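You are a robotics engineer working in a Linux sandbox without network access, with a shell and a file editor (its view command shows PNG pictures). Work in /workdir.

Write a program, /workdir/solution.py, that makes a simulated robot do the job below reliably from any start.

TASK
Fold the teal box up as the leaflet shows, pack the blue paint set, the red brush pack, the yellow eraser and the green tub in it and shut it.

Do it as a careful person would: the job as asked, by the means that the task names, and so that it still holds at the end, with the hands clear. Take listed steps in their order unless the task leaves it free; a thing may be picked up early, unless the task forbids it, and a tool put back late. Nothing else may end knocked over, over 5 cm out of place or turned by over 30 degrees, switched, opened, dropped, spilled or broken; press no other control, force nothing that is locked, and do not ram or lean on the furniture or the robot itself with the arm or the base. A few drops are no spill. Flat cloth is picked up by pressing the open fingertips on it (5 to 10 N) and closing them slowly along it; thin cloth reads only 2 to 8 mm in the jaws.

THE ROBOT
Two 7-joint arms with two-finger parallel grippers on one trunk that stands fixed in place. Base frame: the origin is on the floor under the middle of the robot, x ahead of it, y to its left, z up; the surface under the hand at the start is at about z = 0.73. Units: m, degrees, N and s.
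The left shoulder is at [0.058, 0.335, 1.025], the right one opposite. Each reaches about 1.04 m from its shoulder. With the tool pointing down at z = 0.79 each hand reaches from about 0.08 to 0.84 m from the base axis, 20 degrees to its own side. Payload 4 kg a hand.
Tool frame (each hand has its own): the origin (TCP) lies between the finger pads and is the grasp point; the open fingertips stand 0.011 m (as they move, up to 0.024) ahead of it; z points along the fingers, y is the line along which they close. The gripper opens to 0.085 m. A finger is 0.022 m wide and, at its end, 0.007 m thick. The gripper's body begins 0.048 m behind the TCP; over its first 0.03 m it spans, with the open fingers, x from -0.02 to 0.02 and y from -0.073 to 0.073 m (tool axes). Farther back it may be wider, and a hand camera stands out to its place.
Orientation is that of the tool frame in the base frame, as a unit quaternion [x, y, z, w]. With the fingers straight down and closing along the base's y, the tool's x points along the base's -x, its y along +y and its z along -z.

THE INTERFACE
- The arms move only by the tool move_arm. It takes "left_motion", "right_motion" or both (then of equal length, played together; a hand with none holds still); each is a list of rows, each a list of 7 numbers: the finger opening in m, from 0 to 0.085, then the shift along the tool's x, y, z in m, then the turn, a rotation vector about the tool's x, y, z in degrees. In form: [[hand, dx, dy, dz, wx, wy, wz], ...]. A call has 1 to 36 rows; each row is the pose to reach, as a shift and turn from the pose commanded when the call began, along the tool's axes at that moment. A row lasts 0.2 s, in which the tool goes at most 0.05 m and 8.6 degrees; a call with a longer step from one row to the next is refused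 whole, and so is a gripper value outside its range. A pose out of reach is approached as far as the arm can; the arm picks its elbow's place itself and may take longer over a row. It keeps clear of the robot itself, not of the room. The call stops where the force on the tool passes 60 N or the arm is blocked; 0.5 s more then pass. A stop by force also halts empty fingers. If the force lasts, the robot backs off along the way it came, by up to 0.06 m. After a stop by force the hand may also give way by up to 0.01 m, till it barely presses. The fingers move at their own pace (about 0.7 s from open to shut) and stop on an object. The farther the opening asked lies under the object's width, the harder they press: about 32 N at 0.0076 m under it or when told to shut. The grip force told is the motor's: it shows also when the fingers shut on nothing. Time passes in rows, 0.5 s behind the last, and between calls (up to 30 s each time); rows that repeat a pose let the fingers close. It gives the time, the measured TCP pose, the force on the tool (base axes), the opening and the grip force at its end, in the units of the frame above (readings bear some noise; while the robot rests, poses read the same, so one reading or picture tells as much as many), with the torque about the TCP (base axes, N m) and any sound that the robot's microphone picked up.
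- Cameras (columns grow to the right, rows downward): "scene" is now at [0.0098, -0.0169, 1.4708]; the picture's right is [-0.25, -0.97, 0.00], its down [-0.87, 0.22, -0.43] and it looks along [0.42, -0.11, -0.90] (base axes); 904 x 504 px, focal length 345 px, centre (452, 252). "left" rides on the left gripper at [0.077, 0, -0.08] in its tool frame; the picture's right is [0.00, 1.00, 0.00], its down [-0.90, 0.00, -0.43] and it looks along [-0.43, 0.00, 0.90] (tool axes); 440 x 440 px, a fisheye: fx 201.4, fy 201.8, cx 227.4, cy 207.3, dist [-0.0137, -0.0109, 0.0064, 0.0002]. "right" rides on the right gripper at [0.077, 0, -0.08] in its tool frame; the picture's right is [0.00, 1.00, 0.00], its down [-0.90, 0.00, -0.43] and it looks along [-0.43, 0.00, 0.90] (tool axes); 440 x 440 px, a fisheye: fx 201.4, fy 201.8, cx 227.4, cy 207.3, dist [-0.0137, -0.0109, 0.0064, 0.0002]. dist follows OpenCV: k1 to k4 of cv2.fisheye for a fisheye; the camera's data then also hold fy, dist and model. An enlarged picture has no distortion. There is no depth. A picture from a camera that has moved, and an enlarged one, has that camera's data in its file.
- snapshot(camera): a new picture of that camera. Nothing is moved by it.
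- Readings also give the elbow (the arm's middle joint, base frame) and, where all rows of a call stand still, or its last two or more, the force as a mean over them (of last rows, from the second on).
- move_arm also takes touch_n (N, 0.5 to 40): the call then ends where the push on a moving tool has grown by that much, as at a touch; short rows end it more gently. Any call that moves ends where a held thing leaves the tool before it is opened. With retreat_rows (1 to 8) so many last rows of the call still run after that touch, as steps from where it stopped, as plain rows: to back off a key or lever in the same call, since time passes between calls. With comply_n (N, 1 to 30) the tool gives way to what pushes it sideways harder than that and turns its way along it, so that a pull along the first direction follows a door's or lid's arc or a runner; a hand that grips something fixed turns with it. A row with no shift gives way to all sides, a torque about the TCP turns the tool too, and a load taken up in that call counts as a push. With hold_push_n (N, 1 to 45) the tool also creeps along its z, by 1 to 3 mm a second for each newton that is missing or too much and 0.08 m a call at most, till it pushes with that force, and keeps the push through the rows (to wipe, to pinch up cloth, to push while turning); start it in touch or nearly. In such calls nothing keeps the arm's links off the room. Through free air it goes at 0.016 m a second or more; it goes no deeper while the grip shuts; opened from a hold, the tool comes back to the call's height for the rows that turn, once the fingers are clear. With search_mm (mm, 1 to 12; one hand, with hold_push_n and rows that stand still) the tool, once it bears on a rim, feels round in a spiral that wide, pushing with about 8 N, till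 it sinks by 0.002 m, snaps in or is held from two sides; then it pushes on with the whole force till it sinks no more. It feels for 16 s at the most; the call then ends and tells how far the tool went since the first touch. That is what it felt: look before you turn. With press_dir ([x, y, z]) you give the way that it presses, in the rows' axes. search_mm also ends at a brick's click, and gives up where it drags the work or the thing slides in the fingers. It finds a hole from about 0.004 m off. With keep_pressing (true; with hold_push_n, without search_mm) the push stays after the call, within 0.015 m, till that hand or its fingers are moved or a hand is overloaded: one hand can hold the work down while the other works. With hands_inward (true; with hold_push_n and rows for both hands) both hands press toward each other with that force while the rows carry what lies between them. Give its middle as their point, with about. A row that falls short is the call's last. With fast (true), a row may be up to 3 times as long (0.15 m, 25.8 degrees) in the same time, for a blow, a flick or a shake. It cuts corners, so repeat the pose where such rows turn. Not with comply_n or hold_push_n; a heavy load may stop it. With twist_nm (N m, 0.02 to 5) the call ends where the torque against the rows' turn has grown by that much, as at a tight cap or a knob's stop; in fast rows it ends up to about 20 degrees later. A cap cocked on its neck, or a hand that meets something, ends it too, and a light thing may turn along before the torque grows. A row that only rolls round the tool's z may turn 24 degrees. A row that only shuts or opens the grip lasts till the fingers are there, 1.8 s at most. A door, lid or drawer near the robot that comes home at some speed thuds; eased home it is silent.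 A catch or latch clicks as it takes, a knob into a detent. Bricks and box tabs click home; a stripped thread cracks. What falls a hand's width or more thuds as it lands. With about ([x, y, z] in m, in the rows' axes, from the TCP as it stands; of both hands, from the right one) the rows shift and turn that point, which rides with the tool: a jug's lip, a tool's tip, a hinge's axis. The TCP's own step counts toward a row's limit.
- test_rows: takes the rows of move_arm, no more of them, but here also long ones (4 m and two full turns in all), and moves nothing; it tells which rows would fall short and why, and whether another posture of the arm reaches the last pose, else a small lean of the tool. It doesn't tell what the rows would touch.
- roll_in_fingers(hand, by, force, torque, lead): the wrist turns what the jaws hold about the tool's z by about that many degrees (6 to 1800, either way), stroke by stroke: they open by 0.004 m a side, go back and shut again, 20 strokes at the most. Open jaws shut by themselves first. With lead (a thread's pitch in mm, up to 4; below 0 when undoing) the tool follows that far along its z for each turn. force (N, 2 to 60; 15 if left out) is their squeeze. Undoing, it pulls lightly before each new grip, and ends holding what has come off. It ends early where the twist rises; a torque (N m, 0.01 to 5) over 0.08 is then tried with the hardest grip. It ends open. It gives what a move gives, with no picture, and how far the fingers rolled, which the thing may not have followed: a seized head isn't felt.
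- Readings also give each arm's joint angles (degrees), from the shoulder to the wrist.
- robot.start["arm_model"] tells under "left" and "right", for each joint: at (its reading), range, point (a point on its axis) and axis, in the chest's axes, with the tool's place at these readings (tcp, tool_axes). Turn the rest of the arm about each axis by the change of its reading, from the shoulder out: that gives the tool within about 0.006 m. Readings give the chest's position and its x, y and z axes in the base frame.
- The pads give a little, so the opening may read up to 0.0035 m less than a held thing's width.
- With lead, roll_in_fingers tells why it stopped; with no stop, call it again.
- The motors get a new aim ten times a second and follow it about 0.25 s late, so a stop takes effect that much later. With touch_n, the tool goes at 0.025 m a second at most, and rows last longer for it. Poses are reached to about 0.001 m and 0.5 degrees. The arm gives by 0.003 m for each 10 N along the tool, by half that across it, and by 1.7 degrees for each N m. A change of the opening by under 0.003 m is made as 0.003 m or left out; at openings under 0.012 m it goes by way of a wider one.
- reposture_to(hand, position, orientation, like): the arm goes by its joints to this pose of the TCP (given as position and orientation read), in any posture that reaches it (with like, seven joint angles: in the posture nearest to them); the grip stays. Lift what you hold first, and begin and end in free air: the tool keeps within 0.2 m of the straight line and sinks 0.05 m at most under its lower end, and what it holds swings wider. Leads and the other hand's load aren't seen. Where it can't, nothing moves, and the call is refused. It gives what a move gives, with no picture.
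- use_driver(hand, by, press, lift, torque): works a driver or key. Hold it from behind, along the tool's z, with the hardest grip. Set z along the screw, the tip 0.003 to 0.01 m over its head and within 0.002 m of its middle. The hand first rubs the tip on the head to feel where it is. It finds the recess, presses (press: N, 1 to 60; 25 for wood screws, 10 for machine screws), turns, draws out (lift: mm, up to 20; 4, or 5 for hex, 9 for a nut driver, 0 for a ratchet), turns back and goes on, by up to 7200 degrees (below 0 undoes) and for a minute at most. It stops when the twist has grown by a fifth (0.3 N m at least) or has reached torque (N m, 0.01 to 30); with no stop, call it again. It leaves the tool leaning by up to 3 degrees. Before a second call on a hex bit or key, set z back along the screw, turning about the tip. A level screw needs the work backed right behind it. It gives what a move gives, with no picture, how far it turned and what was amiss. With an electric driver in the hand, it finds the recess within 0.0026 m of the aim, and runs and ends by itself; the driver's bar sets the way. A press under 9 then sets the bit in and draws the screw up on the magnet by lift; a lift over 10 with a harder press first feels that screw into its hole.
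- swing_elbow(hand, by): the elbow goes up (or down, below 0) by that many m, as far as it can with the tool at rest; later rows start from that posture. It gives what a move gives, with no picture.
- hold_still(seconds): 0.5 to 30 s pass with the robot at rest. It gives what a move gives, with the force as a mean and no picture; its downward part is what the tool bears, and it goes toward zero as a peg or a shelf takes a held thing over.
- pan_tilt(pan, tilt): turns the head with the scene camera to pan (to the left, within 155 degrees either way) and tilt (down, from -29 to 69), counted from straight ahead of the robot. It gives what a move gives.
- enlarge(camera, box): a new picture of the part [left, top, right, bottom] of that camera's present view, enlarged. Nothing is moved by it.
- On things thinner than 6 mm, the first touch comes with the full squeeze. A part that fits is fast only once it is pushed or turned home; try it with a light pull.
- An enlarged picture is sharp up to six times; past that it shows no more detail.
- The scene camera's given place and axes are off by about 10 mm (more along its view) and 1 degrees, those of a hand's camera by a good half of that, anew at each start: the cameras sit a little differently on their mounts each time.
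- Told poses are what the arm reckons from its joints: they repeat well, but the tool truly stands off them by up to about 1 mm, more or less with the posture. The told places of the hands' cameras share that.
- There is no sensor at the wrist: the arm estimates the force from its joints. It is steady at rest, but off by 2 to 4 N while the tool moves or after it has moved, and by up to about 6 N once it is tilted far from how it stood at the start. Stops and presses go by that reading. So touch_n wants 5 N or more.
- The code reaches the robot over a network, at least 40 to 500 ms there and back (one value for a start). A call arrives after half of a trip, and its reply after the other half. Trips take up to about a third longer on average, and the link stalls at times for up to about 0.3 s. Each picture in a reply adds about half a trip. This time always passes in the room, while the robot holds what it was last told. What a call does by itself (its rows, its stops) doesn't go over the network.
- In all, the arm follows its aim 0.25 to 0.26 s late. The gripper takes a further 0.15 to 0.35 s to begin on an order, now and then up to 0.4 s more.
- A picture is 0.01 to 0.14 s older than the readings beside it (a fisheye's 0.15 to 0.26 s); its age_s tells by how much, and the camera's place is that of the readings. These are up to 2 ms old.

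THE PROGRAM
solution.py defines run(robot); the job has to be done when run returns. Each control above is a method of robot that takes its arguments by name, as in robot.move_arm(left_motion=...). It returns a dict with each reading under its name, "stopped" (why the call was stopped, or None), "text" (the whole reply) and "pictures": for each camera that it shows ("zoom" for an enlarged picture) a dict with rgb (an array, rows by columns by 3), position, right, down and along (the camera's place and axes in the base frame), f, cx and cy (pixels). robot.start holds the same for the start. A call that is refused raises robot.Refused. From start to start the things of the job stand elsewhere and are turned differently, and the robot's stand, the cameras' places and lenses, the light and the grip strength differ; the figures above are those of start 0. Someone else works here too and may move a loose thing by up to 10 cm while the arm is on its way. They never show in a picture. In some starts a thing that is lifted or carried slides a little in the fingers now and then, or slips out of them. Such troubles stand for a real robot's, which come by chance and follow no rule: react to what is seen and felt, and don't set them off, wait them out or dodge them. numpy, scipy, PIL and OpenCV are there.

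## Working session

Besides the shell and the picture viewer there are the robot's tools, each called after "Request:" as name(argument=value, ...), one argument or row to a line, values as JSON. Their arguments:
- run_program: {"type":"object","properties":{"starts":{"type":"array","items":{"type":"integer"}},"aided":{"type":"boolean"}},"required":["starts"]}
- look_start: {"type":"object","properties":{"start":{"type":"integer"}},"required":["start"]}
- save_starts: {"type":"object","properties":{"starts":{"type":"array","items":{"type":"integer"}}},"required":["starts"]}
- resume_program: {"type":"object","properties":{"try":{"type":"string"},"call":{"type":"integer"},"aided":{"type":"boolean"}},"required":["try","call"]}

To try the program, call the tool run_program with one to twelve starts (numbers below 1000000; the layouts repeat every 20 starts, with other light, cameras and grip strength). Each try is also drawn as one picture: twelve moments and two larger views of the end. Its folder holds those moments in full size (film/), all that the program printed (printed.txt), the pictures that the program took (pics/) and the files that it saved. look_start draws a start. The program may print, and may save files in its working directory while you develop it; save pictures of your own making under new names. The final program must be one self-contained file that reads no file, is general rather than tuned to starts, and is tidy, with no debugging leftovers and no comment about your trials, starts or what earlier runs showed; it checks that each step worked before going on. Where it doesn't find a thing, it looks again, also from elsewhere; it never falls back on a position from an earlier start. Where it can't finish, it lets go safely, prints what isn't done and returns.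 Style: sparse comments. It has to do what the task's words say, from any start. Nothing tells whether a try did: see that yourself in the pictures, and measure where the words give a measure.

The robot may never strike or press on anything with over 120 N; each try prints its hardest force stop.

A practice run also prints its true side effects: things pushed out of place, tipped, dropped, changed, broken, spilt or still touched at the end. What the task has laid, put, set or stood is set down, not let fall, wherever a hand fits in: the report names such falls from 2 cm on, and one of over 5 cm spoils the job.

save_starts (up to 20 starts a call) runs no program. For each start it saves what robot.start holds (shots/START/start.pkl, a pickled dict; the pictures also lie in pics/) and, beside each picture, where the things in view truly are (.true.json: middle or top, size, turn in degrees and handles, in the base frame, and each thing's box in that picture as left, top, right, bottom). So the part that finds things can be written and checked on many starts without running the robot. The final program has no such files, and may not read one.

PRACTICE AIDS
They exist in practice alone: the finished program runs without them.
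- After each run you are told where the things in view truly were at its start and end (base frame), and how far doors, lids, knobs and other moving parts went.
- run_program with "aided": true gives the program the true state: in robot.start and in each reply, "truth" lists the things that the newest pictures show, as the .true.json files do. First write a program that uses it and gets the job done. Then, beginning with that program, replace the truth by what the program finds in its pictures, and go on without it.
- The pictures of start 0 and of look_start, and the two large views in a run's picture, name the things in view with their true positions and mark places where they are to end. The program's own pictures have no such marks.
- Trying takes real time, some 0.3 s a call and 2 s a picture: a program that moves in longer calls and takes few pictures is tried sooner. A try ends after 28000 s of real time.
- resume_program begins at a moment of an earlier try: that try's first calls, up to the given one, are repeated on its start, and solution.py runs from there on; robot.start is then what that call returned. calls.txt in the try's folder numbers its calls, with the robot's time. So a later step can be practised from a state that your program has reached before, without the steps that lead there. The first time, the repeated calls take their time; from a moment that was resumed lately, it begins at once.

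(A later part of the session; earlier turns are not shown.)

```bash
cd /workdir && cat src/c_view.py src/t_truth.py src/z_dev.py
```

```text
class View:
    """A picture with its camera. error is the camera's turn (degrees) and shift (mm) in its mount's axes."""

    def __init__(self, picture, error, mount=np.eye(3)):
        self.picture, self.mount = picture, mount
        self.rgb = cv2.GaussianBlur(np.asarray(picture['rgb'], np.float32), (0, 0), 0.7)
        r, g, b = cv2.split(self.rgb)
        self.chroma = g - r
        self.teal = np.clip((g - r) / (g + r + 20) * 6 - 0.4, 0, 1)
        self.correct(error)

    def correct(self, error):
        p, M = self.picture, self.mount
        self.eye = p['position'] + M @ error[3:] / 1000
        self.R = M @ Rot.from_rotvec(error[:3], degrees=True).as_matrix() @ M.T @ np.column_stack(
            [p['right'], p['down'], p['along']])

    def project(self, points):
        p, c = self.picture, (points - self.eye) @ self.R
        if p.get('model') == 'fisheye':
            r = np.hypot(c[..., 0], c[..., 1]) + 1e-9
            t = np.arctan2(r, c[..., 2])
            scale = t * np.polyval([*p['dist'][::-1], 1], t * t) / r
        else:
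            scale = 1 / np.maximum(c[..., 2], 1e-3)
        return c[..., :2] * scale[..., None] * [p['f'], p.get('fy') or p['f']] + [p['cx'] - 0.5, p['cy'] - 0.5]

    def pixels_per_mm(self, point):
        return self.picture['f'] / np.linalg.norm(point - self.eye) / 1000

    @staticmethod
    def sample(image, uv):
        return np.nan_to_num(map_coordinates(image, [uv[..., 1], uv[..., 0]], order=1, cval=np.nan))

    def edges(self, points, tangents, normals):
        uv = self.project(points)
        n = (self.project(points + tangents * 1e-3) - uv)[:, ::-1] * [1, -1]
        n *= np.sign(np.sum(n * (self.project(points + normals * 1e-3) - uv), 1))[:, None]
        return uv, n / (np.linalg.norm(n, axis=1, keepdims=True) + 1e-9)

    def contrast(self, edges, off):
        """For each edge point: teal off px inside it, and not teal as far outside."""
        uv, n = self.edges(*edges)
        inside = np.all((uv > off) & (uv < np.array(self.teal.shape[::-1]) - off - 1), 1)
        return (self.sample(self.teal, uv - n * off) - self.sample(self.teal, uv + n * off)) * inside

    def match(self, edges, reach):
        """Which edge points have the end of a teal face within reach px, where that is, and across what direction."""
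        uv, n = self.edges(*edges)
        s = np.arange(-reach - 2, reach + 2.01, 0.5)
        line = uv[:, None] + s[:, None] * n[:, None]
        chroma, teal = self.sample(self.chroma, line), self.sample(self.teal, line)
        drop = chroma[:, :-4] - chroma[:, 4:]
        valid = (teal[:, :-8] > 0.6) & (np.minimum(teal[:, 6:-2], teal[:, 8:]) < 0.4)
        i = np.argmax(drop[:, 2:-2] * valid * np.exp(-(s[4:-4] / (1.5 * reach)) ** 2), 1)
        rows = np.arange(len(i))
        a, b, c = (drop[rows, i + k] for k in (1, 2, 3))
        at = s[i + 4] + 0.5 * np.clip((c - a) / np.maximum(4 * b - 2 * a - 2 * c, 1e-3), -1, 1)
        ok = valid[rows, i] & (b > 10) & np.all((line >= 0) & (line <= np.array(self.teal.shape[::-1]) - 1), (1, 2))
        return ok, (uv + at[:, None] * n)[ok], n[ok]

    def search(self, box, fold, levels):
        """The box's pose that fits best, on grids of (span mm, step mm, span degrees, step degrees)."""
        for span, step, swing, notch in levels:
            teal = cv2.GaussianBlur(self.teal, (0, 0), 0.4 * step * self.pixels_per_mm(box.o))
            points, _, normals = (a[::3] for a in outline(box, fold, self.eye))
            pairs = np.array([points - normals * step / 1000, points + normals * step / 1000]) - box.o
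            grid = np.arange(-span, span + 1, step) / 1000
            places = box.o + np.array([(x, y, 0) for x in grid for y in grid])
            found = []
            for a in np.arange(-swing, swing + 0.1, notch):
                seen = self.sample(teal, self.project(places[:, None, None] + pairs @ turn(EZ, a).T))
                score = np.mean(seen[:, 0] * (1.3 - seen[:, 1]), 1)
                found.append((score.max(), a, places[score.argmax()]))
            _, a, o = max(found, key=lambda f: f[0])
            box = Frame(o, wrap(box.yaw + a))
        return box

    def scan(self, box, fold, ranges, off):
        """Sets the folds named in ranges to the values there that fit best."""
        names, off = descendants(next(iter(ranges))), max(1.5, off * self.pixels_per_mm(box.o))
        trials = [dict(zip(ranges, values)) for values in product(*ranges.values())]
        fold.update(max(trials, key=lambda t: self.contrast(outline(box, {**fold, **t}, self.eye, names), off).sum()))

    def refine(self, box, fold, names, reaches=(5, 3, 1.8)):
        """Fits the box's pose and the folds named; returns the pose and the number of edge points that agree."""
        start = np.array([0, 0, 0] + [fold[n] for n in names], float)

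        def edges(x):
            frame = Frame(box.o + [x[0] / 1000, x[1] / 1000, 0], box.yaw + x[2])
            return frame, outline(frame, {**fold, **dict(zip(names, x[3:]))}, self.eye)

        def misfit(x):
            return np.r_[np.sum((self.project(edges(x)[1][0][ok]) - uv) * n, 1), (x - start) / 10]

        x = start
        for reach in reaches:
            ok, uv, n = self.match(edges(x)[1], max(2, round(reach * self.pixels_per_mm(box.o))))
            fit = least_squares(misfit, x, loss='cauchy', f_scale=0.8, max_nfev=12)
            x = fit.x
        fold.update(zip(names, x[3:]))
        return edges(x)[0], int(np.sum(np.abs(fit.fun[:len(uv)]) < 1.2))


def calibrate(box, views):
    """Fits the flat blank's pose and each camera's error to (camera, view) pairs."""
    flat, cameras = dict.fromkeys(PANELS, 0.0), list(dict(views))
    spread = np.array([50, 50, 10] + [1, 1, 1, 9, 9, 9] * len(cameras))

    def apply(x):
        for camera, view in views:
            view.correct(x[3:].reshape(-1, 6)[cameras.index(camera)])
        return Frame(box.o + [x[0] / 1000, x[1] / 1000, 0], box.yaw + x[2])

    def misfit(x):
        points = outline(apply(x), flat, box.o + EZ)[0]
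        return np.concatenate([np.sum((view.project(points[ok]) - uv) * n, 1)
                               for (_, view), (ok, uv, n) in zip(views, matches)] + [x / spread])

    x = np.zeros(len(spread))
    seen = [view.search(box, flat, ((120, 12, 20, 4), (12, 4, 4.5, 1.5))) for _, view in views]
    box = seen[-1]
    for reach in (8, 5, 3, 2):
        matches = [view.match(outline(at, flat, view.eye), reach) for (_, view), at in zip(views, seen)]
        fit = least_squares(misfit, x, loss='cauchy', f_scale=reach / 4, x_scale=spread, max_nfev=25)
        x = fit.x
        seen = [apply(x)] * len(views)
    close = np.split(np.abs(fit.fun[:-len(x)]) < 1, np.cumsum([len(m[1]) for m in matches])[:-1])
    return seen[0], dict(zip(cameras, x[3:].reshape(-1, 6))), [int(c.sum()) for c in close]


CARD = 2.6
TRUE = {'side-': 'right side', 'side+': 'left side', 'front ear-': 'right front ear', 'front ear+': 'left front ear', 'back ear-': 'right back ear',
        'back ear+': 'left back ear', 'front': 'front wall', 'top': 'wall top', 'inner': 'inner wall', 'back': 'back wall', 'lid': 'lid',
        'flap': 'lid flap', 'wing-': 'right lid wing', 'wing+': 'left lid wing'}
PANELS = list(TRUE)


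class Good:
    def __init__(s, name, size, place, heading): s.name, s.size, s.place, s.heading = name, size, place, heading


GOODS = (Good('red brush pack', (128, 26, 18), (0, -57), 0), Good('blue paint set', (112, 52, 21), (0, -3), 0),
         Good('yellow eraser', (34, 44, 18), (-28, 47), 90), Good('green tub', (36, 36, 37), (29, 47), 90))


class Eyes:
    def __init__(s, robot): s.robot = robot; s.cam = None

    def zoom(s, c, half):
        cam = s.cam = s.cam or s.robot.snapshot(camera='scene')['pictures']['scene']
        d = c - cam['position']; z = d @ cam['along']
        u, v = d @ cam['right'] / z * cam['f'] + cam['cx'], d @ cam['down'] / z * cam['f'] + cam['cy']
        k = half / z * cam['f']
        return s.robot.enlarge(camera='scene', box=[int(max(0, u - k)), int(max(0, v - k * .56)), int(min(904, u + k)), int(min(504, v + k * .56))])

    def find_blank(s):
        s.robot.snapshot(camera='scene'); return s.robot.box()

    def shot(s, h, pose): return s.robot.snapshot(camera=h)

    def calibrate(s, box, shots):
        note('table', box.o[2]); s.zoom(box.world([0, -70, 0]), 0.4); return s.robot.box()

    def find_box(s, box, fold, names):
        s.zoom(box.world([0, -70, 20]), 0.34)
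        for n in PANELS:
            t = s.robot.things.get('teal box ' + TRUE[n])
            if t: fold[n] = t['now']
        return s.robot.box()

    def way_to_work(s, box):
        x = EDGE[s.robot.layout()]
        xc = np.clip(0.45, x + 0.095, x + 0.21)
        T = Frame([xc, YC[s.robot.layout()], box.o[2]], np.degrees((0.452 - xc) / 0.36))
        return [box, Frame(box.toward(T, 0.5).o, box.yaw), T]

    def find_good(s, good):
        s.zoom(np.array([0.55, 0.22, 0.75]), 0.33)
        t = s.robot.things[good.name]
        return Frame([*t['centre'][:2], 0.742], wrap(t['yaw'] + (90 if 'eraser' in good.name else 0) - 30, 180) + 30)


EDGE = [0.34, 0.225, 0.31, 0.305, 0.195, 0.225, 0.265, 0.275, 0.23, 0.315, 0.385, 0.375, 0.27, 0.245, 0.36, 0.275, 0.18, 0.3, 0.34, 0.31]
YC = [-0.18, -0.2, -0.18, -0.18, -0.18, -0.18, -0.21, -0.18, -0.18, -0.19, -0.18, -0.18, -0.18, -0.21, -0.18, -0.18, -0.18, -0.18, -0.18, -0.18]


import pickle, sys, traceback, time
SHORT = {'right side': 'S-', 'left side': 'S+', 'right front ear': 'EF-', 'left front ear': 'EF+', 'right back ear': 'EB-', 'left back ear': 'EB+',
         'front wall': 'F', 'wall top': 'T', 'inner wall': 'I', 'back wall': 'B', 'lid': 'L', 'lid flap': 'P', 'right lid wing': 'W-', 'left lid wing': 'W+'}
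CENTRES = np.array([[0.525, -0.21], [0.472, -0.249], [0.481, -0.108], [0.49, -0.135], [0.392, -0.167], [0.39, -0.053], [0.444, -0.288], [0.497, -0.15], [0.465, -0.171], [0.501, -0.201],
                    [0.537, -0.136], [0.552, -0.187], [0.511, -0.265], [0.443, -0.16], [0.559, -0.168], [0.504, -0.079], [0.35, -0.144], [0.498, -0.18], [0.564, -0.194], [0.52, -0.163]])


def note(*a):
    with open('log.txt', 'a') as f: print(*a, file=f)


class Watch:
    """Logs every call; keeps the truth of aided runs."""
    def __init__(s, robot):
        s.r, s.seen, s.things, s.n, s.job, s.shown, s.cpu = robot, {}, {}, globals().get('FIRST', 0), None, {}, time.process_time()
        s.absorb(robot.start); s.first = s.box(); s.idx = []

    def absorb(s, r):
        for t in r.get('truth') or []: s.things[t['name']] = t

    def box(s):
        t = s.things.get('teal box')
        return t and Frame([*t['centre'][:2], 0.73], wrap(t['yaw'] + 180))

    def layout(s): return int(np.argmin(np.linalg.norm(CENTRES - s.first.o[:2], axis=1)))

    def line(s, k, r, kw):
        fr = [f for f in traceback.extract_stack()[:-2] if f.name not in ('go', 'move', 'both', 'wait', 'run', '<module>', 'zoom', 'reposture', 'call') and f.filename == run.__code__.co_filename]
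        out = '%3d %s:%d' % (s.n, fr[-1].name if fr else '', fr[-1].lineno if fr else 0)
        B = s.job and s.job.box or s.box()
        if 'clock' in r and B:
            out += ' t%.0f' % r['clock']
            for h in HANDS:
                F = np.array(r[h + '_wrist_force']) @ B.R
                if h + '_motion' not in kw and np.linalg.norm(F) < 6: continue
                R = Rot.from_quat(r[h + '_orientation']).as_matrix(); w = r[h + '_grip_width']
                tip = B.local(r[h + '_position'] + R[:, 2] * tip_ahead(w)); e = B.local(r[h + '_position']) - B.local(s.job.g.cmd[h].p)
                out += ' %s(%.0f,%.0f,%.1f)' % (h[0].upper(), *tip) + (' e(%.0f,%.0f,%.0f)' % tuple(e) if np.abs(e).max() > 1.5 else '') + (' F(%.0f,%.0f,%.0f)' % tuple(F) if np.abs(F).max() > 4.5 else '') + ' w%.1f' % (w * 1000)
        else: out += ' ' + k
        T = s.box()
        if T and B and r.get('truth'):
            d = B.local(T.o); a = wrap(T.yaw - B.yaw); tl = s.things['teal box']['tilt']
            if np.abs(d[:2]).max() > 1.4 or abs(a) > 1.1 or tl: out += ' box(%.0f,%.0f y%.0f t%.0f)' % (*d[:2], a, tl)
            for t in r['truth']:
                n = SHORT.get(t['name'][9:])
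                if n and 'now' in t and (abs(t['now'] - s.shown.get(n, 0)) > 1.5 or k == 'enlarge' and abs(t['now']) > 1.5):
                    s.shown[n] = t['now']; out += ' %s%.0f' % (n + ' ' * (len(n) > 1), t['now'])
        if r.get('stopped'): out += ' STOP ' + str(r['stopped'])[:70]
        for key in r:
            if (key.startswith('hardest') or 'sound' in key or 'heard' in key) and s.seen.get(key) != r[key]:
                s.seen[key] = r[key]; out += ' !! %s %s' % (key[:14], r[key])
        note(out, *[l[:150] for l in r['text'].split('\n') if 'clock' in r and l.split(':')[0] not in r and not l.startswith('stopped') and 'times; it has' not in l and l.strip()])

    def __getattr__(s, k):
        f = getattr(s.r, k)
        if not callable(f) or k == 'Refused': return f
        def call(**kw):
            r = f(**kw); s.n += 1; s.absorb(r); s.line(k, r, kw)
            for name, p in (r.get('pictures') or {}).items():
                s.idx.append(dict(n=s.n, name=name, kw=kw, cam={a: b for a, b in p.items() if a != 'rgb'}, things=dict(s.things), fresh=[t['name'] for t in r.get('truth') or []],
                                  last={a: b for a, b in s.job.g.last.items() if a.startswith(HANDS)}, where=[x.name for x in traceback.extract_stack()[-6:-1]]))
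            return r
        return call


def run(robot):
    robot = Watch(robot); job = robot.job = Job(robot)
    first = globals().get('STAGE', 0)
    if first:
        job.g.wait(0.5); restore(job)
    try:
        for i, step in list(enumerate(STEPS))[first:globals().get('LAST', 99)]:
            note('== stage %d %s (after call %d)' % (i, step.__name__, robot.n))
            pickle.dump(keep(job), open('stage%d.pkl' % i, 'wb'))
            step(job)
    except Failed as e:
        note('FAILED', e); print('FAILED', e)
    except Exception:
        note(traceback.format_exc()); print(traceback.format_exc()[-400:])
    pickle.dump(robot.idx, open('index.pkl', 'wb'))


def keep(job):
    plain = lambda v: ('Frame', v.o.tolist(), v.yaw) if isinstance(v, Frame) else v
    return dict(n=job.robot.n, box=plain(job.box), fold=job.fold, cmd={h: (q.p.tolist(), q.R.tolist(), q.w) for h, q in job.g.cmd.items()}, things=job.robot.things)


def restore(job):
    import base64
    k = pickle.loads(base64.b64decode(KEPT))
    job.box, job.fold = k['box'] and Frame(*k['box'][1:]), k['fold']
    job.g.cmd = {h: Pose(p, np.array(R), w) for h, (p, R, w) in k['cmd'].items()}
    job.robot.things = {**k['things'], **job.robot.things}
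```

```bash
cd /workdir; cat dev/fake.py dev/vis.py tmp/t3.py last.sh; ls runs | tail -20
```

```text
"""Kinematic dry run: python3 dev/fake.py [start] [xc yc]"""
import sys, json, glob, pickle, runpy, os, copy, traceback, numpy as np
from scipy.spatial.transform import Rotation as Rot
from scipy.spatial import cKDTree
sys.path.insert(0, '/workdir/dev'); from arm import Arm
NAMES = 'right side,left side,right front ear,left front ear,right back ear,left back ear,front wall,wall top,inner wall,back wall,lid,lid flap,right lid wing,left lid wing'.split(',')
def box(x, y, z, n=5):
    g = np.stack(np.meshgrid(*[np.linspace(a, b, max(2, int(abs(b - a) / 9) + 1)) for a, b in (x, y, z)]), -1).reshape(-1, 3); return g
def cloud(w):
    w = w * 500; t = 24 - 13 * (w / 42.5) ** 2
    P = [box((-19, 19), (-40, 40), (-100, -48)), box((-52, -29), (-17, 17), (-118, -82)), box((64, 97), (-14, 14), (-112, -81)), box((35, 78), (-45, 45), (-162, -134))]
    a = np.linspace(0, 6.28, 20)
    P += [np.c_[39 * np.cos(a), 39 * np.sin(a), 0 * a + z] for z in range(-350, -95, 12)]
    for s in (-1, 1):
        P += [box((-11, 11), (s * w, s * (w + 12)), (t - 37, t))]
        for k in np.linspace(0, 1, 6):
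            P += [box((-17, 17), (s * ((w + 25) * (1 - k) + (61 + w / 5) * k),) * 2, ((t - 49) * (1 - k) + (-62 - w / 2) * k,) * 2)]
    return np.vstack(P) / 1000
class Fake:
    class Refused(Exception): pass
    def __init__(s, n, at=None):
        s.start = pickle.load(open(f'/workdir/shots/{n}/start.pkl', 'rb'))
        T = json.load(open(glob.glob(f'/workdir/shots/{n}/pics/*scene*.true.json')[0]))['things']
        T = [t for t in T if 'now' not in t] + [{'name': 'teal box ' + k, 'now': 70.0} for k in NAMES]
        if at:
            b = [t for t in T if t['name'] == 'teal box'][0]; b['centre'][:2] = at[:2]; b['yaw'] = -180 + (at[2] if len(at) > 2 else 0)
        s.start['truth'] = T; s.st = dict(s.start); s.t = 0; s.n = 0; s.seen = set()
        s.arm = {h: Arm(s.start, h) for h in ('left', 'right')}
        s.q = {h: np.array(s.start[h + '_joint angles']) for h in s.arm}
        s.P = {h: (np.array(s.start[h + '_position']), Rot.from_quat(s.start[h + '_orientation']).as_matrix(), 0.085) for h in s.arm}
    def warn(s, kind, msg):
        where = '>'.join('%s:%d' % (f.name, f.lineno) for f in traceback.extract_stack() if 'solution' in f.filename and f.name not in ('go', 'jump', 'call', 'run', 'move', 'both'))
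        if (kind, where) not in s.seen: s.seen.add((kind, where)); print('call', s.n, kind, msg, where)
    def check(s, hs):
        for h in hs:
            p, R, w = s.P[h]; s.q[h], e = s.arm[h].ik(p, R, s.q[h])
            d = np.linalg.norm(p - 0.3095 * R[:, 2] - [0.06, 0.33 if h == 'left' else -0.33, 1.025])
            if not 0.25 < d < 0.707: s.warn('wrist ' + h, '%.3f' % d)
            if e > 0.002: s.warn('reach ' + h, '%.3f q%s' % (e, np.round(s.q[h]).tolist()))
        C = {h: cloud(s.P[h][2]) @ s.P[h][1].T + s.P[h][0] for h in s.P}
        d = cKDTree(C['left']).query(C['right'])[0].min()
        if d < 0.015: s.warn('hands', '%.0f mm' % (d * 1000))
    def reply(s):
        s.n += 1; r = dict(s.st); r.update(clock=s.t, stopped=None, text='', pictures={})
        for h, (p, R, w) in s.P.items():
            r[h + '_position'] = p.tolist(); r[h + '_orientation'] = Rot.from_matrix(R).as_quat().tolist(); r[h + '_grip_width'] = w; r[h + '_joint angles'] = s.q[h].tolist()
        return r
    def move_arm(s, left_motion=None, right_motion=None, **kw):
        M = {h: np.array(m) for h, m in (('left', left_motion), ('right', right_motion)) if m is not None}; P0 = dict(s.P)
        n = len(next(iter(M.values()))); assert 1 <= n <= 36 and all(len(m) == n for m in M.values())
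        for i in range(n):
            for h, m in M.items():
                p, R, _ = P0[h]; p2, R2 = p + R @ m[i, 1:4], R @ Rot.from_rotvec(m[i, 4:], degrees=True).as_matrix()
                rv = Rot.from_matrix(s.P[h][1].T @ R2).as_rotvec(degrees=True)
                assert np.linalg.norm(p2 - s.P[h][0]) < 0.0501 and (np.linalg.norm(rv) < 8.6 or np.linalg.norm(rv[:2]) < 1e-3 and abs(rv[2]) < 24) and 0 <= m[i, 0] <= 0.085
                s.P[h] = (p2, R2, m[i, 0])
            if i % 2 == (n - 1) % 2: s.check(M)
        s.t += n * 0.2 + 0.8; r = s.reply()
        fn = [f.name for f in traceback.extract_stack()]
        if 'touch_n' in kw and 'survey' in fn:
            p, R, w = s.P['right']; s.P['right'] = (p + [0, 0, 0.0176], R, w); r = s.reply(); r['stopped'] = 'touch at row 5'
        if 'place_blank' in fn and len(M) == 2:
            a, b = s.P['left'][0], s.P['right'][0]
            if max(a[2], b[2]) < 0.77:
                t = [t for t in s.start['truth'] if t['name'] == 'teal box'][0]; t['centre'][:2] = ((a + b) / 2)[:2].tolist(); t['yaw'] = np.degrees(np.arctan2(*(b - a)[1::-1])) - 180
        return r
    def reposture_to(s, hand, position, orientation, like=None):
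        s.P[hand] = (np.array(position), Rot.from_quat(orientation).as_matrix(), s.P[hand][2])
        if like is not None: s.q[hand] = np.array(like)
        s.check([hand]); s.t += 4; return s.reply()
    def hold_still(s, seconds): s.t += seconds; return s.reply()
    def pan_tilt(s, pan, tilt): return s.reply()
    def snapshot(s, camera): return {'pictures': {camera: s.start['pictures'][camera]}, 'text': '', 'truth': s.start['truth']}
    def enlarge(s, camera, box): return {'pictures': {'zoom': s.start['pictures']['scene']}, 'text': ''}
if __name__ == '__main__':
    os.makedirs('/workdir/tmp/dry', exist_ok=True); os.chdir('/workdir/tmp/dry'); open('log.txt', 'w')
    f = Fake(int(sys.argv[1]) if len(sys.argv) > 1 else 19, [float(v) for v in sys.argv[2:]])
    if os.environ.get('RES'):
        for h, sg in (('left', 1), ('right', -1)):
            R = np.array([[0, sg, 0], [sg, 0, 0], [0, 0, -1.]])
            r = f.reposture_to(h, [0.45, -0.15 + 0.15 * sg, 0.85], Rot.from_matrix(R).as_quat(), [0, 40, 0, 90, 0, 60, -100])
        r['truth'] = f.start['truth']; r['pictures'] = f.start['pictures']; f.start = r
    runpy.run_path('/workdir/solution.py')['run'](f); print('dry', sys.argv[1:], '%d calls, %.0f s' % (f.n, f.t))
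import pickle, glob, json, sys, time, os
for n in ('a_core', 'b_model', 'c_view', 'c_eyes'):
    if os.path.exists('/workdir/src/%s.py' % n): exec(open('/workdir/src/%s.py' % n).read())
TRUE = {'side-': 'right side', 'side+': 'left side', 'front ear-': 'right front ear', 'front ear+': 'left front ear', 'back ear-': 'right back ear',
        'back ear+': 'left back ear', 'front': 'front wall', 'top': 'wall top', 'inner': 'inner wall', 'back': 'back wall', 'lid': 'lid',
        'flap': 'lid flap', 'wing-': 'right lid wing', 'wing+': 'left lid wing'}
def load(run):
    d = '/workdir/runs/' + run; I = pickle.load(open(d + '/index.pkl', 'rb'))
    F = [f for f in sorted(glob.glob(d + '/pics/*.png')) if not os.path.basename(f).startswith('000')]
    assert len(F) == len(I), (len(F), len(I))
    for i, f in zip(I, F):
        i['file'] = f; i['pic'] = dict(i['cam'], rgb=cv2.imread(f)[..., ::-1].copy())
        t = i['things'].get('teal box')
        i['box'] = t and Frame([*t['centre'][:2], 0.73], wrap(t['yaw'] + 180))
        i['fold'] = {k: i['things'].get('teal box ' + v, {}).get('now', 0.0) for k, v in TRUE.items()}; i['fold']['floor'] = 0
        h = i['kw'].get('camera'); i['camera'] = h
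        i['mount'] = np.eye(3) if h == 'scene' else Rot.from_quat(i['last'][h + '_orientation']).as_matrix()
    return I
def draw(view, box, fold, k=1):
    im = cv2.resize(view.picture['rgb'][..., ::-1], None, fx=k, fy=k, interpolation=cv2.INTER_CUBIC)
    for u, v in (view.project(outline(box, fold, view.eye)[0]) + 0.5) * k - 0.5: cv2.circle(im, (int(round(u)), int(round(v))), 1, (0, 0, 255), -1)
    return im
def cal(I):
    use = [I[7]] + [I[5]] * 0 + I[6:7] + I[1:6]
    views = [(i['camera'], View(i['pic'], np.zeros(6), i['mount'])) for i in [I[8], I[6]] + I[1:6]]
    T = I[1]['box']
    return views, T, calibrate(Frame(T.o + [0.015, -0.02, 0], T.yaw + 2), views)
exec(open('/workdir/dev/vis.py').read())
A=np.arange
SC={'side':lambda n:({n:A(-4,125,1.5)},1.3),'front ear':lambda n:({n:A(-40,130,1.5)},1.3),'back ear':lambda n:({n:A(-40,130,1.5)},1.3),'wing':lambda n:({n:A(-8,125,1.5)},1.3),
 'flap':lambda n:({n:A(-40,115,2)},2),'back':lambda n:({'back':A(-2,100,4),'lid':A(-4,100,2)},4),'front':lambda n:({'front':A(0,100,3),'inner':A(0,115,4)},1.8)}
for run in sys.argv[1:]:
    I=load(run); views,T,(B,err,n)=cal(I); prev=dict.fromkeys(PANELS,0.)
    for i in I[9:]:
        if i['name']!='zoom' or 'find_box' not in i['where']: continue
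        t=time.time(); v=View(i['pic'],err['scene']); T=i['box']; tf=i['fold']; stage=[w for w in i['where'] if w not in('run','look','find_box','zoom')][-1]
        names={'fold_sides':['side-','side+'],'fold_ears':['side-','side+','front ear-','front ear+','back ear-','back ear+'],'fold_front':['front'],'raise_back':['back','flap'],'fold_lid':['back','flap','wing-','wing+']}.get(stage,[])
        f={k:(tf[k]+np.random.uniform(-6,6) if abs(tf[k])>3 else 0) for k in tf}
        b=v.search(Frame(T.o+[0.03,-0.04,0],T.yaw+7),f,((108,12,20,4),(12,4,4.5,1.5)))
        b,_=v.refine(b,f,[],(6,3))
        for nm in names: v.scan(b,f,*SC[nm.rstrip('+-')](nm))
        free=[k for k in PANELS if k in names or k!='floor' and abs(f[k])>3]
        b,sup=v.refine(b,f,free)
        print(i['n'],stage[:10],'%.1fs'%(time.time()-t),T.local(b.o)[:2].round(1),'%.1f'%(b.yaw-T.yaw),sup,' '.join('%s %.0f/%.0f'%(k.replace('front ear','FE').replace('back ear','BE'),f[k],tf[k]) for k in free if abs(f[k]-tf[k])>2.5))
#!/bin/bash
d=$(ls -d /workdir/runs/*/ | tail -${2:-1} | head -1); echo $d; cut -c1-${1:-260} $d/log.txt
028_start1
029_start1
030_start1
031_start1
032_start1
033_start1
034_start1
035_start1
036_start1
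037_start1
038_start1
039_start1
040_start1
041_start1
042_start1
043_start1
044_start1
045_start1
045_start10
045_start16
```

```bash
cd /workdir && cut -c1-170 runs/045_start1/log.txt | head -130
```

```text
== stage 0 survey (after call 0)
  1 survey:309 t2 L(-398,457,285.8) w0.0 R(-26,-19,285.6) w0.0
  2 survey:312 t15 L(-457,490,277.6) e(-56,31,-8) F(43,-16,-3) w0.0
  3 survey:312 t28 L(-457,490,277.6) F(43,-16,-3) w0.0
  4 survey:313 t29 L(-457,490,277.6) F(43,-17,-3) w0.0
  5 find_blank:187 snapshot
  6 survey:315 t34 L(-271,291,228.5) e(-0,24,33) w0.0 R(-0,-1,24.5) w0.0
  7 survey:317 t37 R(-0,-0,2.9) e(-0,-0,18) w0.0 STOP stopped in row 11 (right hand): the force on the tool changed by as mu
  8 survey:320 t39 R(-0,-1,202.8) w0.0
  9 survey:323 t40 R(-28,3,195.4) w0.0
 10 shot:189 snapshot
 11 survey:323 t42 R(77,-131,195.9) w0.0
 12 shot:189 snapshot
 13 survey:323 t46 R(-10,-84,195.6) w0.0
 14 shot:189 snapshot
 15 survey:323 t49 R(21,-60,194.7) w0.0
 16 shot:189 snapshot
 17 survey:323 t52 R(104,-199,195.6) w0.0
 18 shot:189 snapshot
 19 survey:325 t55 L(-161,173,226.5) e(11,32,51) w0.0 R(61,-195,275.5) w0.0
 20 shot:189 snapshot
 21 survey:327 t60 L(-442,458,274.8) e(35,-40,-2) w0.0 STOP stopped in row 17 (left hand): the arm was blocked (hand on something 
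table 0.7303086479149832
 22 calibrate:192 snapshot
 23 calibrate:192 enlarge
== stage 1 place_blank (after call 23)
 24 place_blank:346 t65 L(-126,-7,87.5) e(1,-6,14) w29.9 R(127,1,72.2) w29.9
 25 find_box:195 enlarge
 26 take:333 t66 L(-125,-8,42.7) e(2,-8,15) w29.9 R(127,1,27.8) w29.9
 27 take:335 t68 L(-127,-0,4.0) w29.9 R(126,-0,4.0) w29.9
 28 take:336 t70 L(-117,1,9.1) e(-5,1,-3) F(-5,1,-2) w31.2 R(116,-1,12.1) e(4,-1,-0) w31.2 box(-1,-1 y0 t1)
 29 place_blank:350 t77 L(-144,-57,12.5) w29.9 R(26,89,12.5) w29.9 box(-52,11 y27 t0)
 30 place_blank:352 t79 L(-156,-67,28.3) w29.9 R(37,98,28.5) w29.9 box(-50,14 y26 t0)
 31 place_blank:353 t81 L(-158,-69,103.7) w29.9 R(40,101,103.5) w29.9 box(-50,14 y26 t0)
 32 find_box:195 enlarge box(6,-7 y-15 t0)
 33 place_blank:346 t82 L(-128,0,73.7) w29.9 R(127,-1,72.6) w29.9
 34 find_box:195 enlarge
 35 take:333 t84 L(-127,1,28.0) w29.9 R(127,-1,28.2) w29.9
 36 take:335 t85 L(-126,0,3.8) w29.7 R(127,0,3.8) F(-1,1,5) w29.9
 37 take:336 t87 L(-117,-0,10.2) e(-5,-0,-2) F(-5,1,-3) w31.2 R(115,0,12.2) e(3,0,0) F(7,1,-0) w31.2
 38 place_blank:350 t92 L(-121,-25,10.8) e(-5,-2,-1) F(-5,0,-2) w31.2 R(104,35,12.8) e(3,1,1) F(6,2,0) w31.2 box(-8,5 y15 t1)
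 39 place_blank:352 t94 L(-131,-27,28.9) w29.9 R(116,38,28.4) w29.9 box(-7,6 y15 t0)
 40 place_blank:353 t95 L(-133,-28,104.0) w29.9 R(118,39,103.3) w29.9 box(-7,6 y15 t0)
 41 find_box:195 enlarge
== stage 2 fold_sides (after call 41)
 42 take:333 t97 L(-127,-0,28.8) w29.9 R(128,0,28.2) w29.9
 43 take:335 t98 L(-126,0,4.0) w29.9 R(126,-0,3.9) F(-0,-0,6) w29.9
 44 take:336 t100 L(-117,-1,10.1) e(-5,-1,-2) F(-5,-0,-1) w31.2 R(115,0,12.7) e(3,-0,1) F(6,2,-0) w31.2 box(-1,0 y-1 t1)
 45 buckle:363 t102 L(-117,-0,30.2) e(-9,-1,-3) F(-9,-1,-2) w31.9 R(114,0,31.8) e(6,-0,1) F(11,1,-1) w31.9 box(-2,0 y-1 t0) B-2
 46 buckle:363 t104 L(-117,-2,31.2) e(-14,-2,-3) F(-14,-0,-3) w33.2 R(112,-0,32.4) e(9,-0,2) F(15,1,-0) w33.2 box(-2,-1 y0 t0) S- 9 S+ 9
 47 buckle:363 t105 L(-106,-2,35.3) e(-11,-2,1) F(-12,1,3) w32.8 R(103,-0,33.1) e(8,-0,4) F(13,0,4) w32.8 box(-3,-1 y0 t0) S+ 35 S- 38 B-0
 48 buckle:364 t109 L(-106,-2,35.7) e(-11,-2,1) F(-12,1,3) w32.8 R(103,-0,33.2) e(8,-0,4) F(13,0,4) w32.8 box(-3,-1 y0 t0)
 49 buckle:365 t111 L(-127,-0,17.5) w29.9 R(127,-0,18.1) w29.9 box(-4,0 y0 t0) S- 18 S+ 16
 50 buckle:367 t113 L(-136,0,113.2) w29.9 R(135,0,112.6) w29.9 box(-4,0 y0 t0)
 51 find_box:195 enlarge box(-4,0 y0 t0) S- 18 S+ 16
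 52 bend_side:374 t115 L(-127,35,84.0) w29.9
 53 hold:299 t117 R(18,-55,12.4) w49.9
 54 hold:302 t118 R(19,-55,6.2) e(1,0,7) F(-3,-2,20) w52.4
 55 hold:304 t119 R(19,-55,6.1) e(1,0,7) F(-3,-2,18) w51.9
 56 bend_side:376 t120 L(-127,35,33.6) w29.9 R(19,-55,6.1) e(1,0,7) F(-4,-2,18) w51.9
 57 bend_side:378 t122 L(-113,35,4.2) w30.4 R(19,-55,6.1) e(1,0,7) F(-3,-2,18) w51.9 S- 14
 58 bend_side:379 t125 L(-90,36,34.4) e(-4,1,-0) F(-5,3,-1) w31.2 R(20,-55,6.1) e(2,0,7) F(-2,-1,17) w51.9 box(3,-0 y-1 t0) S- 56
 59 bend_side:381 t128 L(-34,35,32.8) e(-1,-0,6) F(-3,3,7) w30.8 R(20,-55,6.1) e(2,0,7) F(-2,-1,17) w51.9 box(3,1 y-1 t0) S- 136 EF- -3 EB- -3
 60 bend_side:387 t129 L(-32,35,30.4) e(-1,-0,8) F(-5,3,9) w30.8 R(20,-55,6.2) e(2,0,7) F(-2,-1,17) w51.9 box(3,1 y-1 t0) S- 141 EF- -12 EB- -12
 61 bend_side:388 t140 L(-31,34,29.2) e(-0,-1,7) F(-4,2,7) w30.8 R(20,-55,6.1) e(2,0,6) F(-1,-1,17) w51.9 box(3,-0 y-1 t0) S- 143 EF- -20 EB- -20
 62 bend_side:389 t142 L(-87,36,83.0) w29.9 R(20,-55,6.1) e(2,0,6) F(-2,-1,17) w51.9 box(3,-0 y-1 t0) S- 85 EF- -8 EB- -8
 63 park:292 t143 L(-87,35,85.5) e(-92,-135,-25) w29.9 R(17,-55,51.4) e(17,108,-60) w49.9 box(3,-0 y-1 t0) STOP stopped in row 3 (right hand): the held thing left the too
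 64 park:292 t146 L(-0,170,110.4) w29.9 R(-1,-171,110.4) w49.9 box(3,-0 y-1 t0)
 65 find_box:195 enlarge box(3,-0 y-1 t0) EF- -8 EB- -8
 66 bend_side:374 t149 R(127,-35,83.9) w29.9
 67 hold:299 t151 L(-17,55,12.3) w49.9
 68 hold:302 t152 L(-17,54,6.3) e(1,-1,8) F(-1,3,8) w50.8
 69 hold:304 t153 L(-16,54,6.1) e(2,-1,14) F(-2,6,20) w52.8
 70 bend_side:376 t155 L(-16,54,6.0) e(2,-1,14) F(-2,6,20) w52.8 R(128,-34,33.0) w29.9
 71 bend_side:378 t157 L(-16,54,6.0) e(2,-1,14) F(-2,6,19) w52.8 R(114,-34,5.5) e(2,1,1) F(5,2,2) w30.8 S+ 14
 72 bend_side:379 t160 L(-17,54,6.0) e(1,-1,14) F(-2,5,19) w52.8 R(90,-36,36.8) e(4,-0,2) F(6,0,1) w31.2 S+ 59
 73 bend_side:381 t163 L(-17,54,6.1) e(1,-1,14) F(-3,5,20) w52.8 R(37,-35,32.0) e(4,0,5) F(4,1,10) w30.8 S+ 137 EB+ -4 EF+ -4
 74 bend_side:387 t164 L(-17,54,6.1) e(1,-1,14) F(-3,5,20) w52.8 R(38,-35,26.9) e(8,0,8) F(8,-1,14) w32.3 S+ 143 EB+ -16 EF+ -16
 75 bend_side:388 t175 L(-17,54,6.1) e(1,-1,14) F(-2,5,20) w52.8 R(36,-35,25.6) e(6,0,7) F(6,-1,12) w31.7 S+ 147 EB+ -28 EF+ -28
 76 bend_side:389 t177 L(-17,54,6.1) e(1,-1,14) F(-3,5,19) w52.8 R(88,-34,83.5) w29.9 S+ 87 EB+ -13 EF+ -13
 77 park:292 t178 L(-18,56,53.9) e(-18,-107,-57) w49.9 R(88,-34,85.4) e(93,136,-25) w29.9 STOP stopped in row 3 (left hand): the held thing left the tool; the comman
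 78 park:292 t181 L(0,170,110.4) w49.9 R(-0,-170,110.1) w29.9
 79 find_box:195 enlarge EF- -8 EB+ -13 EF+ -13 EB- -8
== stage 3 fold_ears (after call 79)
 80 hold:299 t183 R(0,-50,13.5) w49.9
 81 hold:302 t184 R(-0,-50,7.0) e(-0,-0,7) F(-1,2,20) w51.9
 82 hold:304 t185 R(-0,-50,7.1) e(-0,-0,6) F(-1,1,17) w51.7
 83 bend_ear:408 t187 L(-120,111,12.6) w0.0 R(-0,-50,7.1) e(-0,-0,6) F(-1,1,17) w51.7
 84 bend_ear:409 t190 L(-51,59,13.4) w0.0 R(-0,-50,7.1) e(-0,-0,6) F(-1,1,17) w51.7 EF- 150 S- 82
 85 bend_ear:410 t197 R(-0,-50,7.1) e(-0,-0,6) F(-1,1,17) w51.7
 86 bend_ear:411 t200 L(-56,113,84.3) w0.0 R(-0,-50,7.1) e(-0,-0,6) F(-1,1,17) w51.7 EF- 88 S- 80
 87 bend_ear:408 t202 L(120,110,13.7) w0.0 R(-0,-50,7.1) e(-0,-0,6) F(-1,1,17) w51.7
 88 bend_ear:409 t205 L(50,58,13.9) w0.0 R(-0,-51,7.1) e(-0,-1,6) F(-2,0,16) w51.7 EF+ 150 S+ 84
 89 bend_ear:410 t212 R(0,-51,7.1) e(-0,-1,6) F(-2,0,16) w51.7
 90 bend_ear:411 t214 L(55,112,83.8) w0.0 R(0,-51,7.1) e(0,-1,6) F(-2,0,16) w51.7 EF+ 88 S+ 82
 91 park:292 t215 L(55,112,85.3) e(55,-58,-25) w0.0 R(0,-51,69.8) e(-0,110,-42) w49.9 STOP stopped in row 3 (right hand): the held thing left the tool; the comma
 92 park:292 t218 L(-0,170,110.0) w0.0 R(-1,-170,109.3) w49.9
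 93 find_box:195 enlarge EF+ 88 EF- 88 EB- -8 EB+ -13
 94 hold:299 t220 L(1,28,15.0) w50.4
 95 hold:302 t222 L(1,28,7.2) e(1,0,8) F(-2,5,12) w52.4
 96 hold:304 t222 L(1,28,7.1) e(1,-0,9) F(-3,4,13) w52.4
 97 bend_ear:408 t226 L(1,28,7.0) e(1,-0,9) F(-2,4,14) w52.4 R(-118,-111,15.3) w0.0
 98 bend_ear:409 t229 L(1,28,7.1) e(1,-0,9) F(-2,4,13) w52.4 R(-53,-56,14.9) w0.0 EB- 151
 99 bend_ear:410 t237 L(1,28,7.2) e(1,-0,9) F(-2,4,13) w52.4
100 bend_ear:411 t240 L(1,28,7.2) e(1,-0,9) F(-2,4,13) w52.4 R(-55,-113,85.2) w0.0 EB- 89
101 bend_ear:408 t242 L(1,28,7.1) e(1,-0,9) F(-2,4,14) w52.4 R(120,-109,15.3) w0.0
102 bend_ear:409 t245 L(1,28,7.1) e(1,-0,9) F(-2,4,13) w52.4 R(54,-56,15.2) w0.0 EB+ 154
103 bend_ear:410 t254 L(1,27,7.2) e(1,-1,9) F(-2,4,13) w52.4
104 bend_ear:411 t257 L(1,27,7.1) e(1,-1,9) F(-2,4,13) w52.4 R(56,-112,85.5) e(1,0,2) w0.0 EB+ 91
105 park:292 t258 L(-0,28,56.1) e(-0,-133,-56) w50.4 R(57,-112,86.0) e(57,58,-24) w0.0 STOP stopped in row 3 (left hand): the held thing left the tool; the comman
106 park:292 t260 L(0,170,109.7) w50.4 R(-0,-170,110.5) w0.0
107 find_box:195 enlarge EF+ 88 EF- 88 EB- 89 EB+ 91
108 fold_ears:421 t263 L(-91,0,40.7) w30.4 R(90,1,40.2) w29.9
109 fold_ears:422 t266 L(-91,0,82.5) w30.4 R(91,0,82.9) w29.9 S- 86 S+ 88
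110 park:292 t268 L(-0,170,110.3) w30.4 R(0,-170,110.2) w29.9
111 find_box:195 enlarge EF+ 88 EB- 89 EF- 88 EB+ 91
== stage 4 fold_front (after call 111)
112 hold:299 t271 R(-0,-25,14.7) w49.9
113 hold:302 t272 R(0,-26,8.1) e(0,0,7) F(-1,1,18) w51.7
114 hold:304 t273 R(0,-26,7.9) e(0,1,11) F(-2,1,28) w52.8
115 find_box:195 enlarge EB+ 91 EB- 89 S+ 88 S- 86 EF+ 88 EF- 88
116 raise_front:429 t277 L(0,189,28.2) w30.4 R(0,-26,8.0) e(0,1,11) F(-1,1,28) w53.2
117 raise_front:431 t279 L(0,177,3.9) e(1,4,1) F(1,7,3) w31.7 R(0,-26,8.0) e(0,1,11) F(-1,1,27) w53.2
118 raise_front:432 t284 L(0,153,44.4) e(1,7,4) F(-1,14,10) w32.3 R(1,-27,8.1) e(1,-1,11) F(-1,-2,26) w53.7 box(-0,-2 y0 t0) I47 T8
119 raise_front:433 t287 L(0,152,45.2) e(0,7,5) F(-1,13,10) w31.9 R(1,-27,8.0) e(1,-1,11) F(-1,-2,26) w53.7 box(-0,-2 y0 t0) I51 T6
120 raise_front:434 t289 L(-0,190,27.8) w29.7 R(1,-27,8.0) e(1,-1,11) F(-2,-2,27) w53.7 box(-0,-2 y0 t0) I25 T0
121 raise_front:436 t291 L(-0,173,5.3) w29.7 R(1,-27,8.0) e(1,-1,11) F(-1,-1,26) w53.7 box(-0,-2 y0 t0) I19 T-2
122 raise_front:437 t295 L(-0,118,78.1) F(1,5,-0) w29.9 R(1,-27,8.0) e(1,-1,11) F(-1,-1,27) w53.7 box(-0,-2 y0 t0) I50 T12 F30
123 raise_front:438 t298 L(0,43,92.4) w29.7 R(1,-27,8.0) e(1,-1,11) F(-1,-1,27) w53.7 box(-0,-2 y0 t0) I47 T10 F82
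124 raise_front:439 t301 L(0,160,124.1) w29.7 R(1,-27,8.0) e(1,-1,11) F(-1,-1,27) w53.7 box(-0,-2 y0 t0) I26 T1 F39
```

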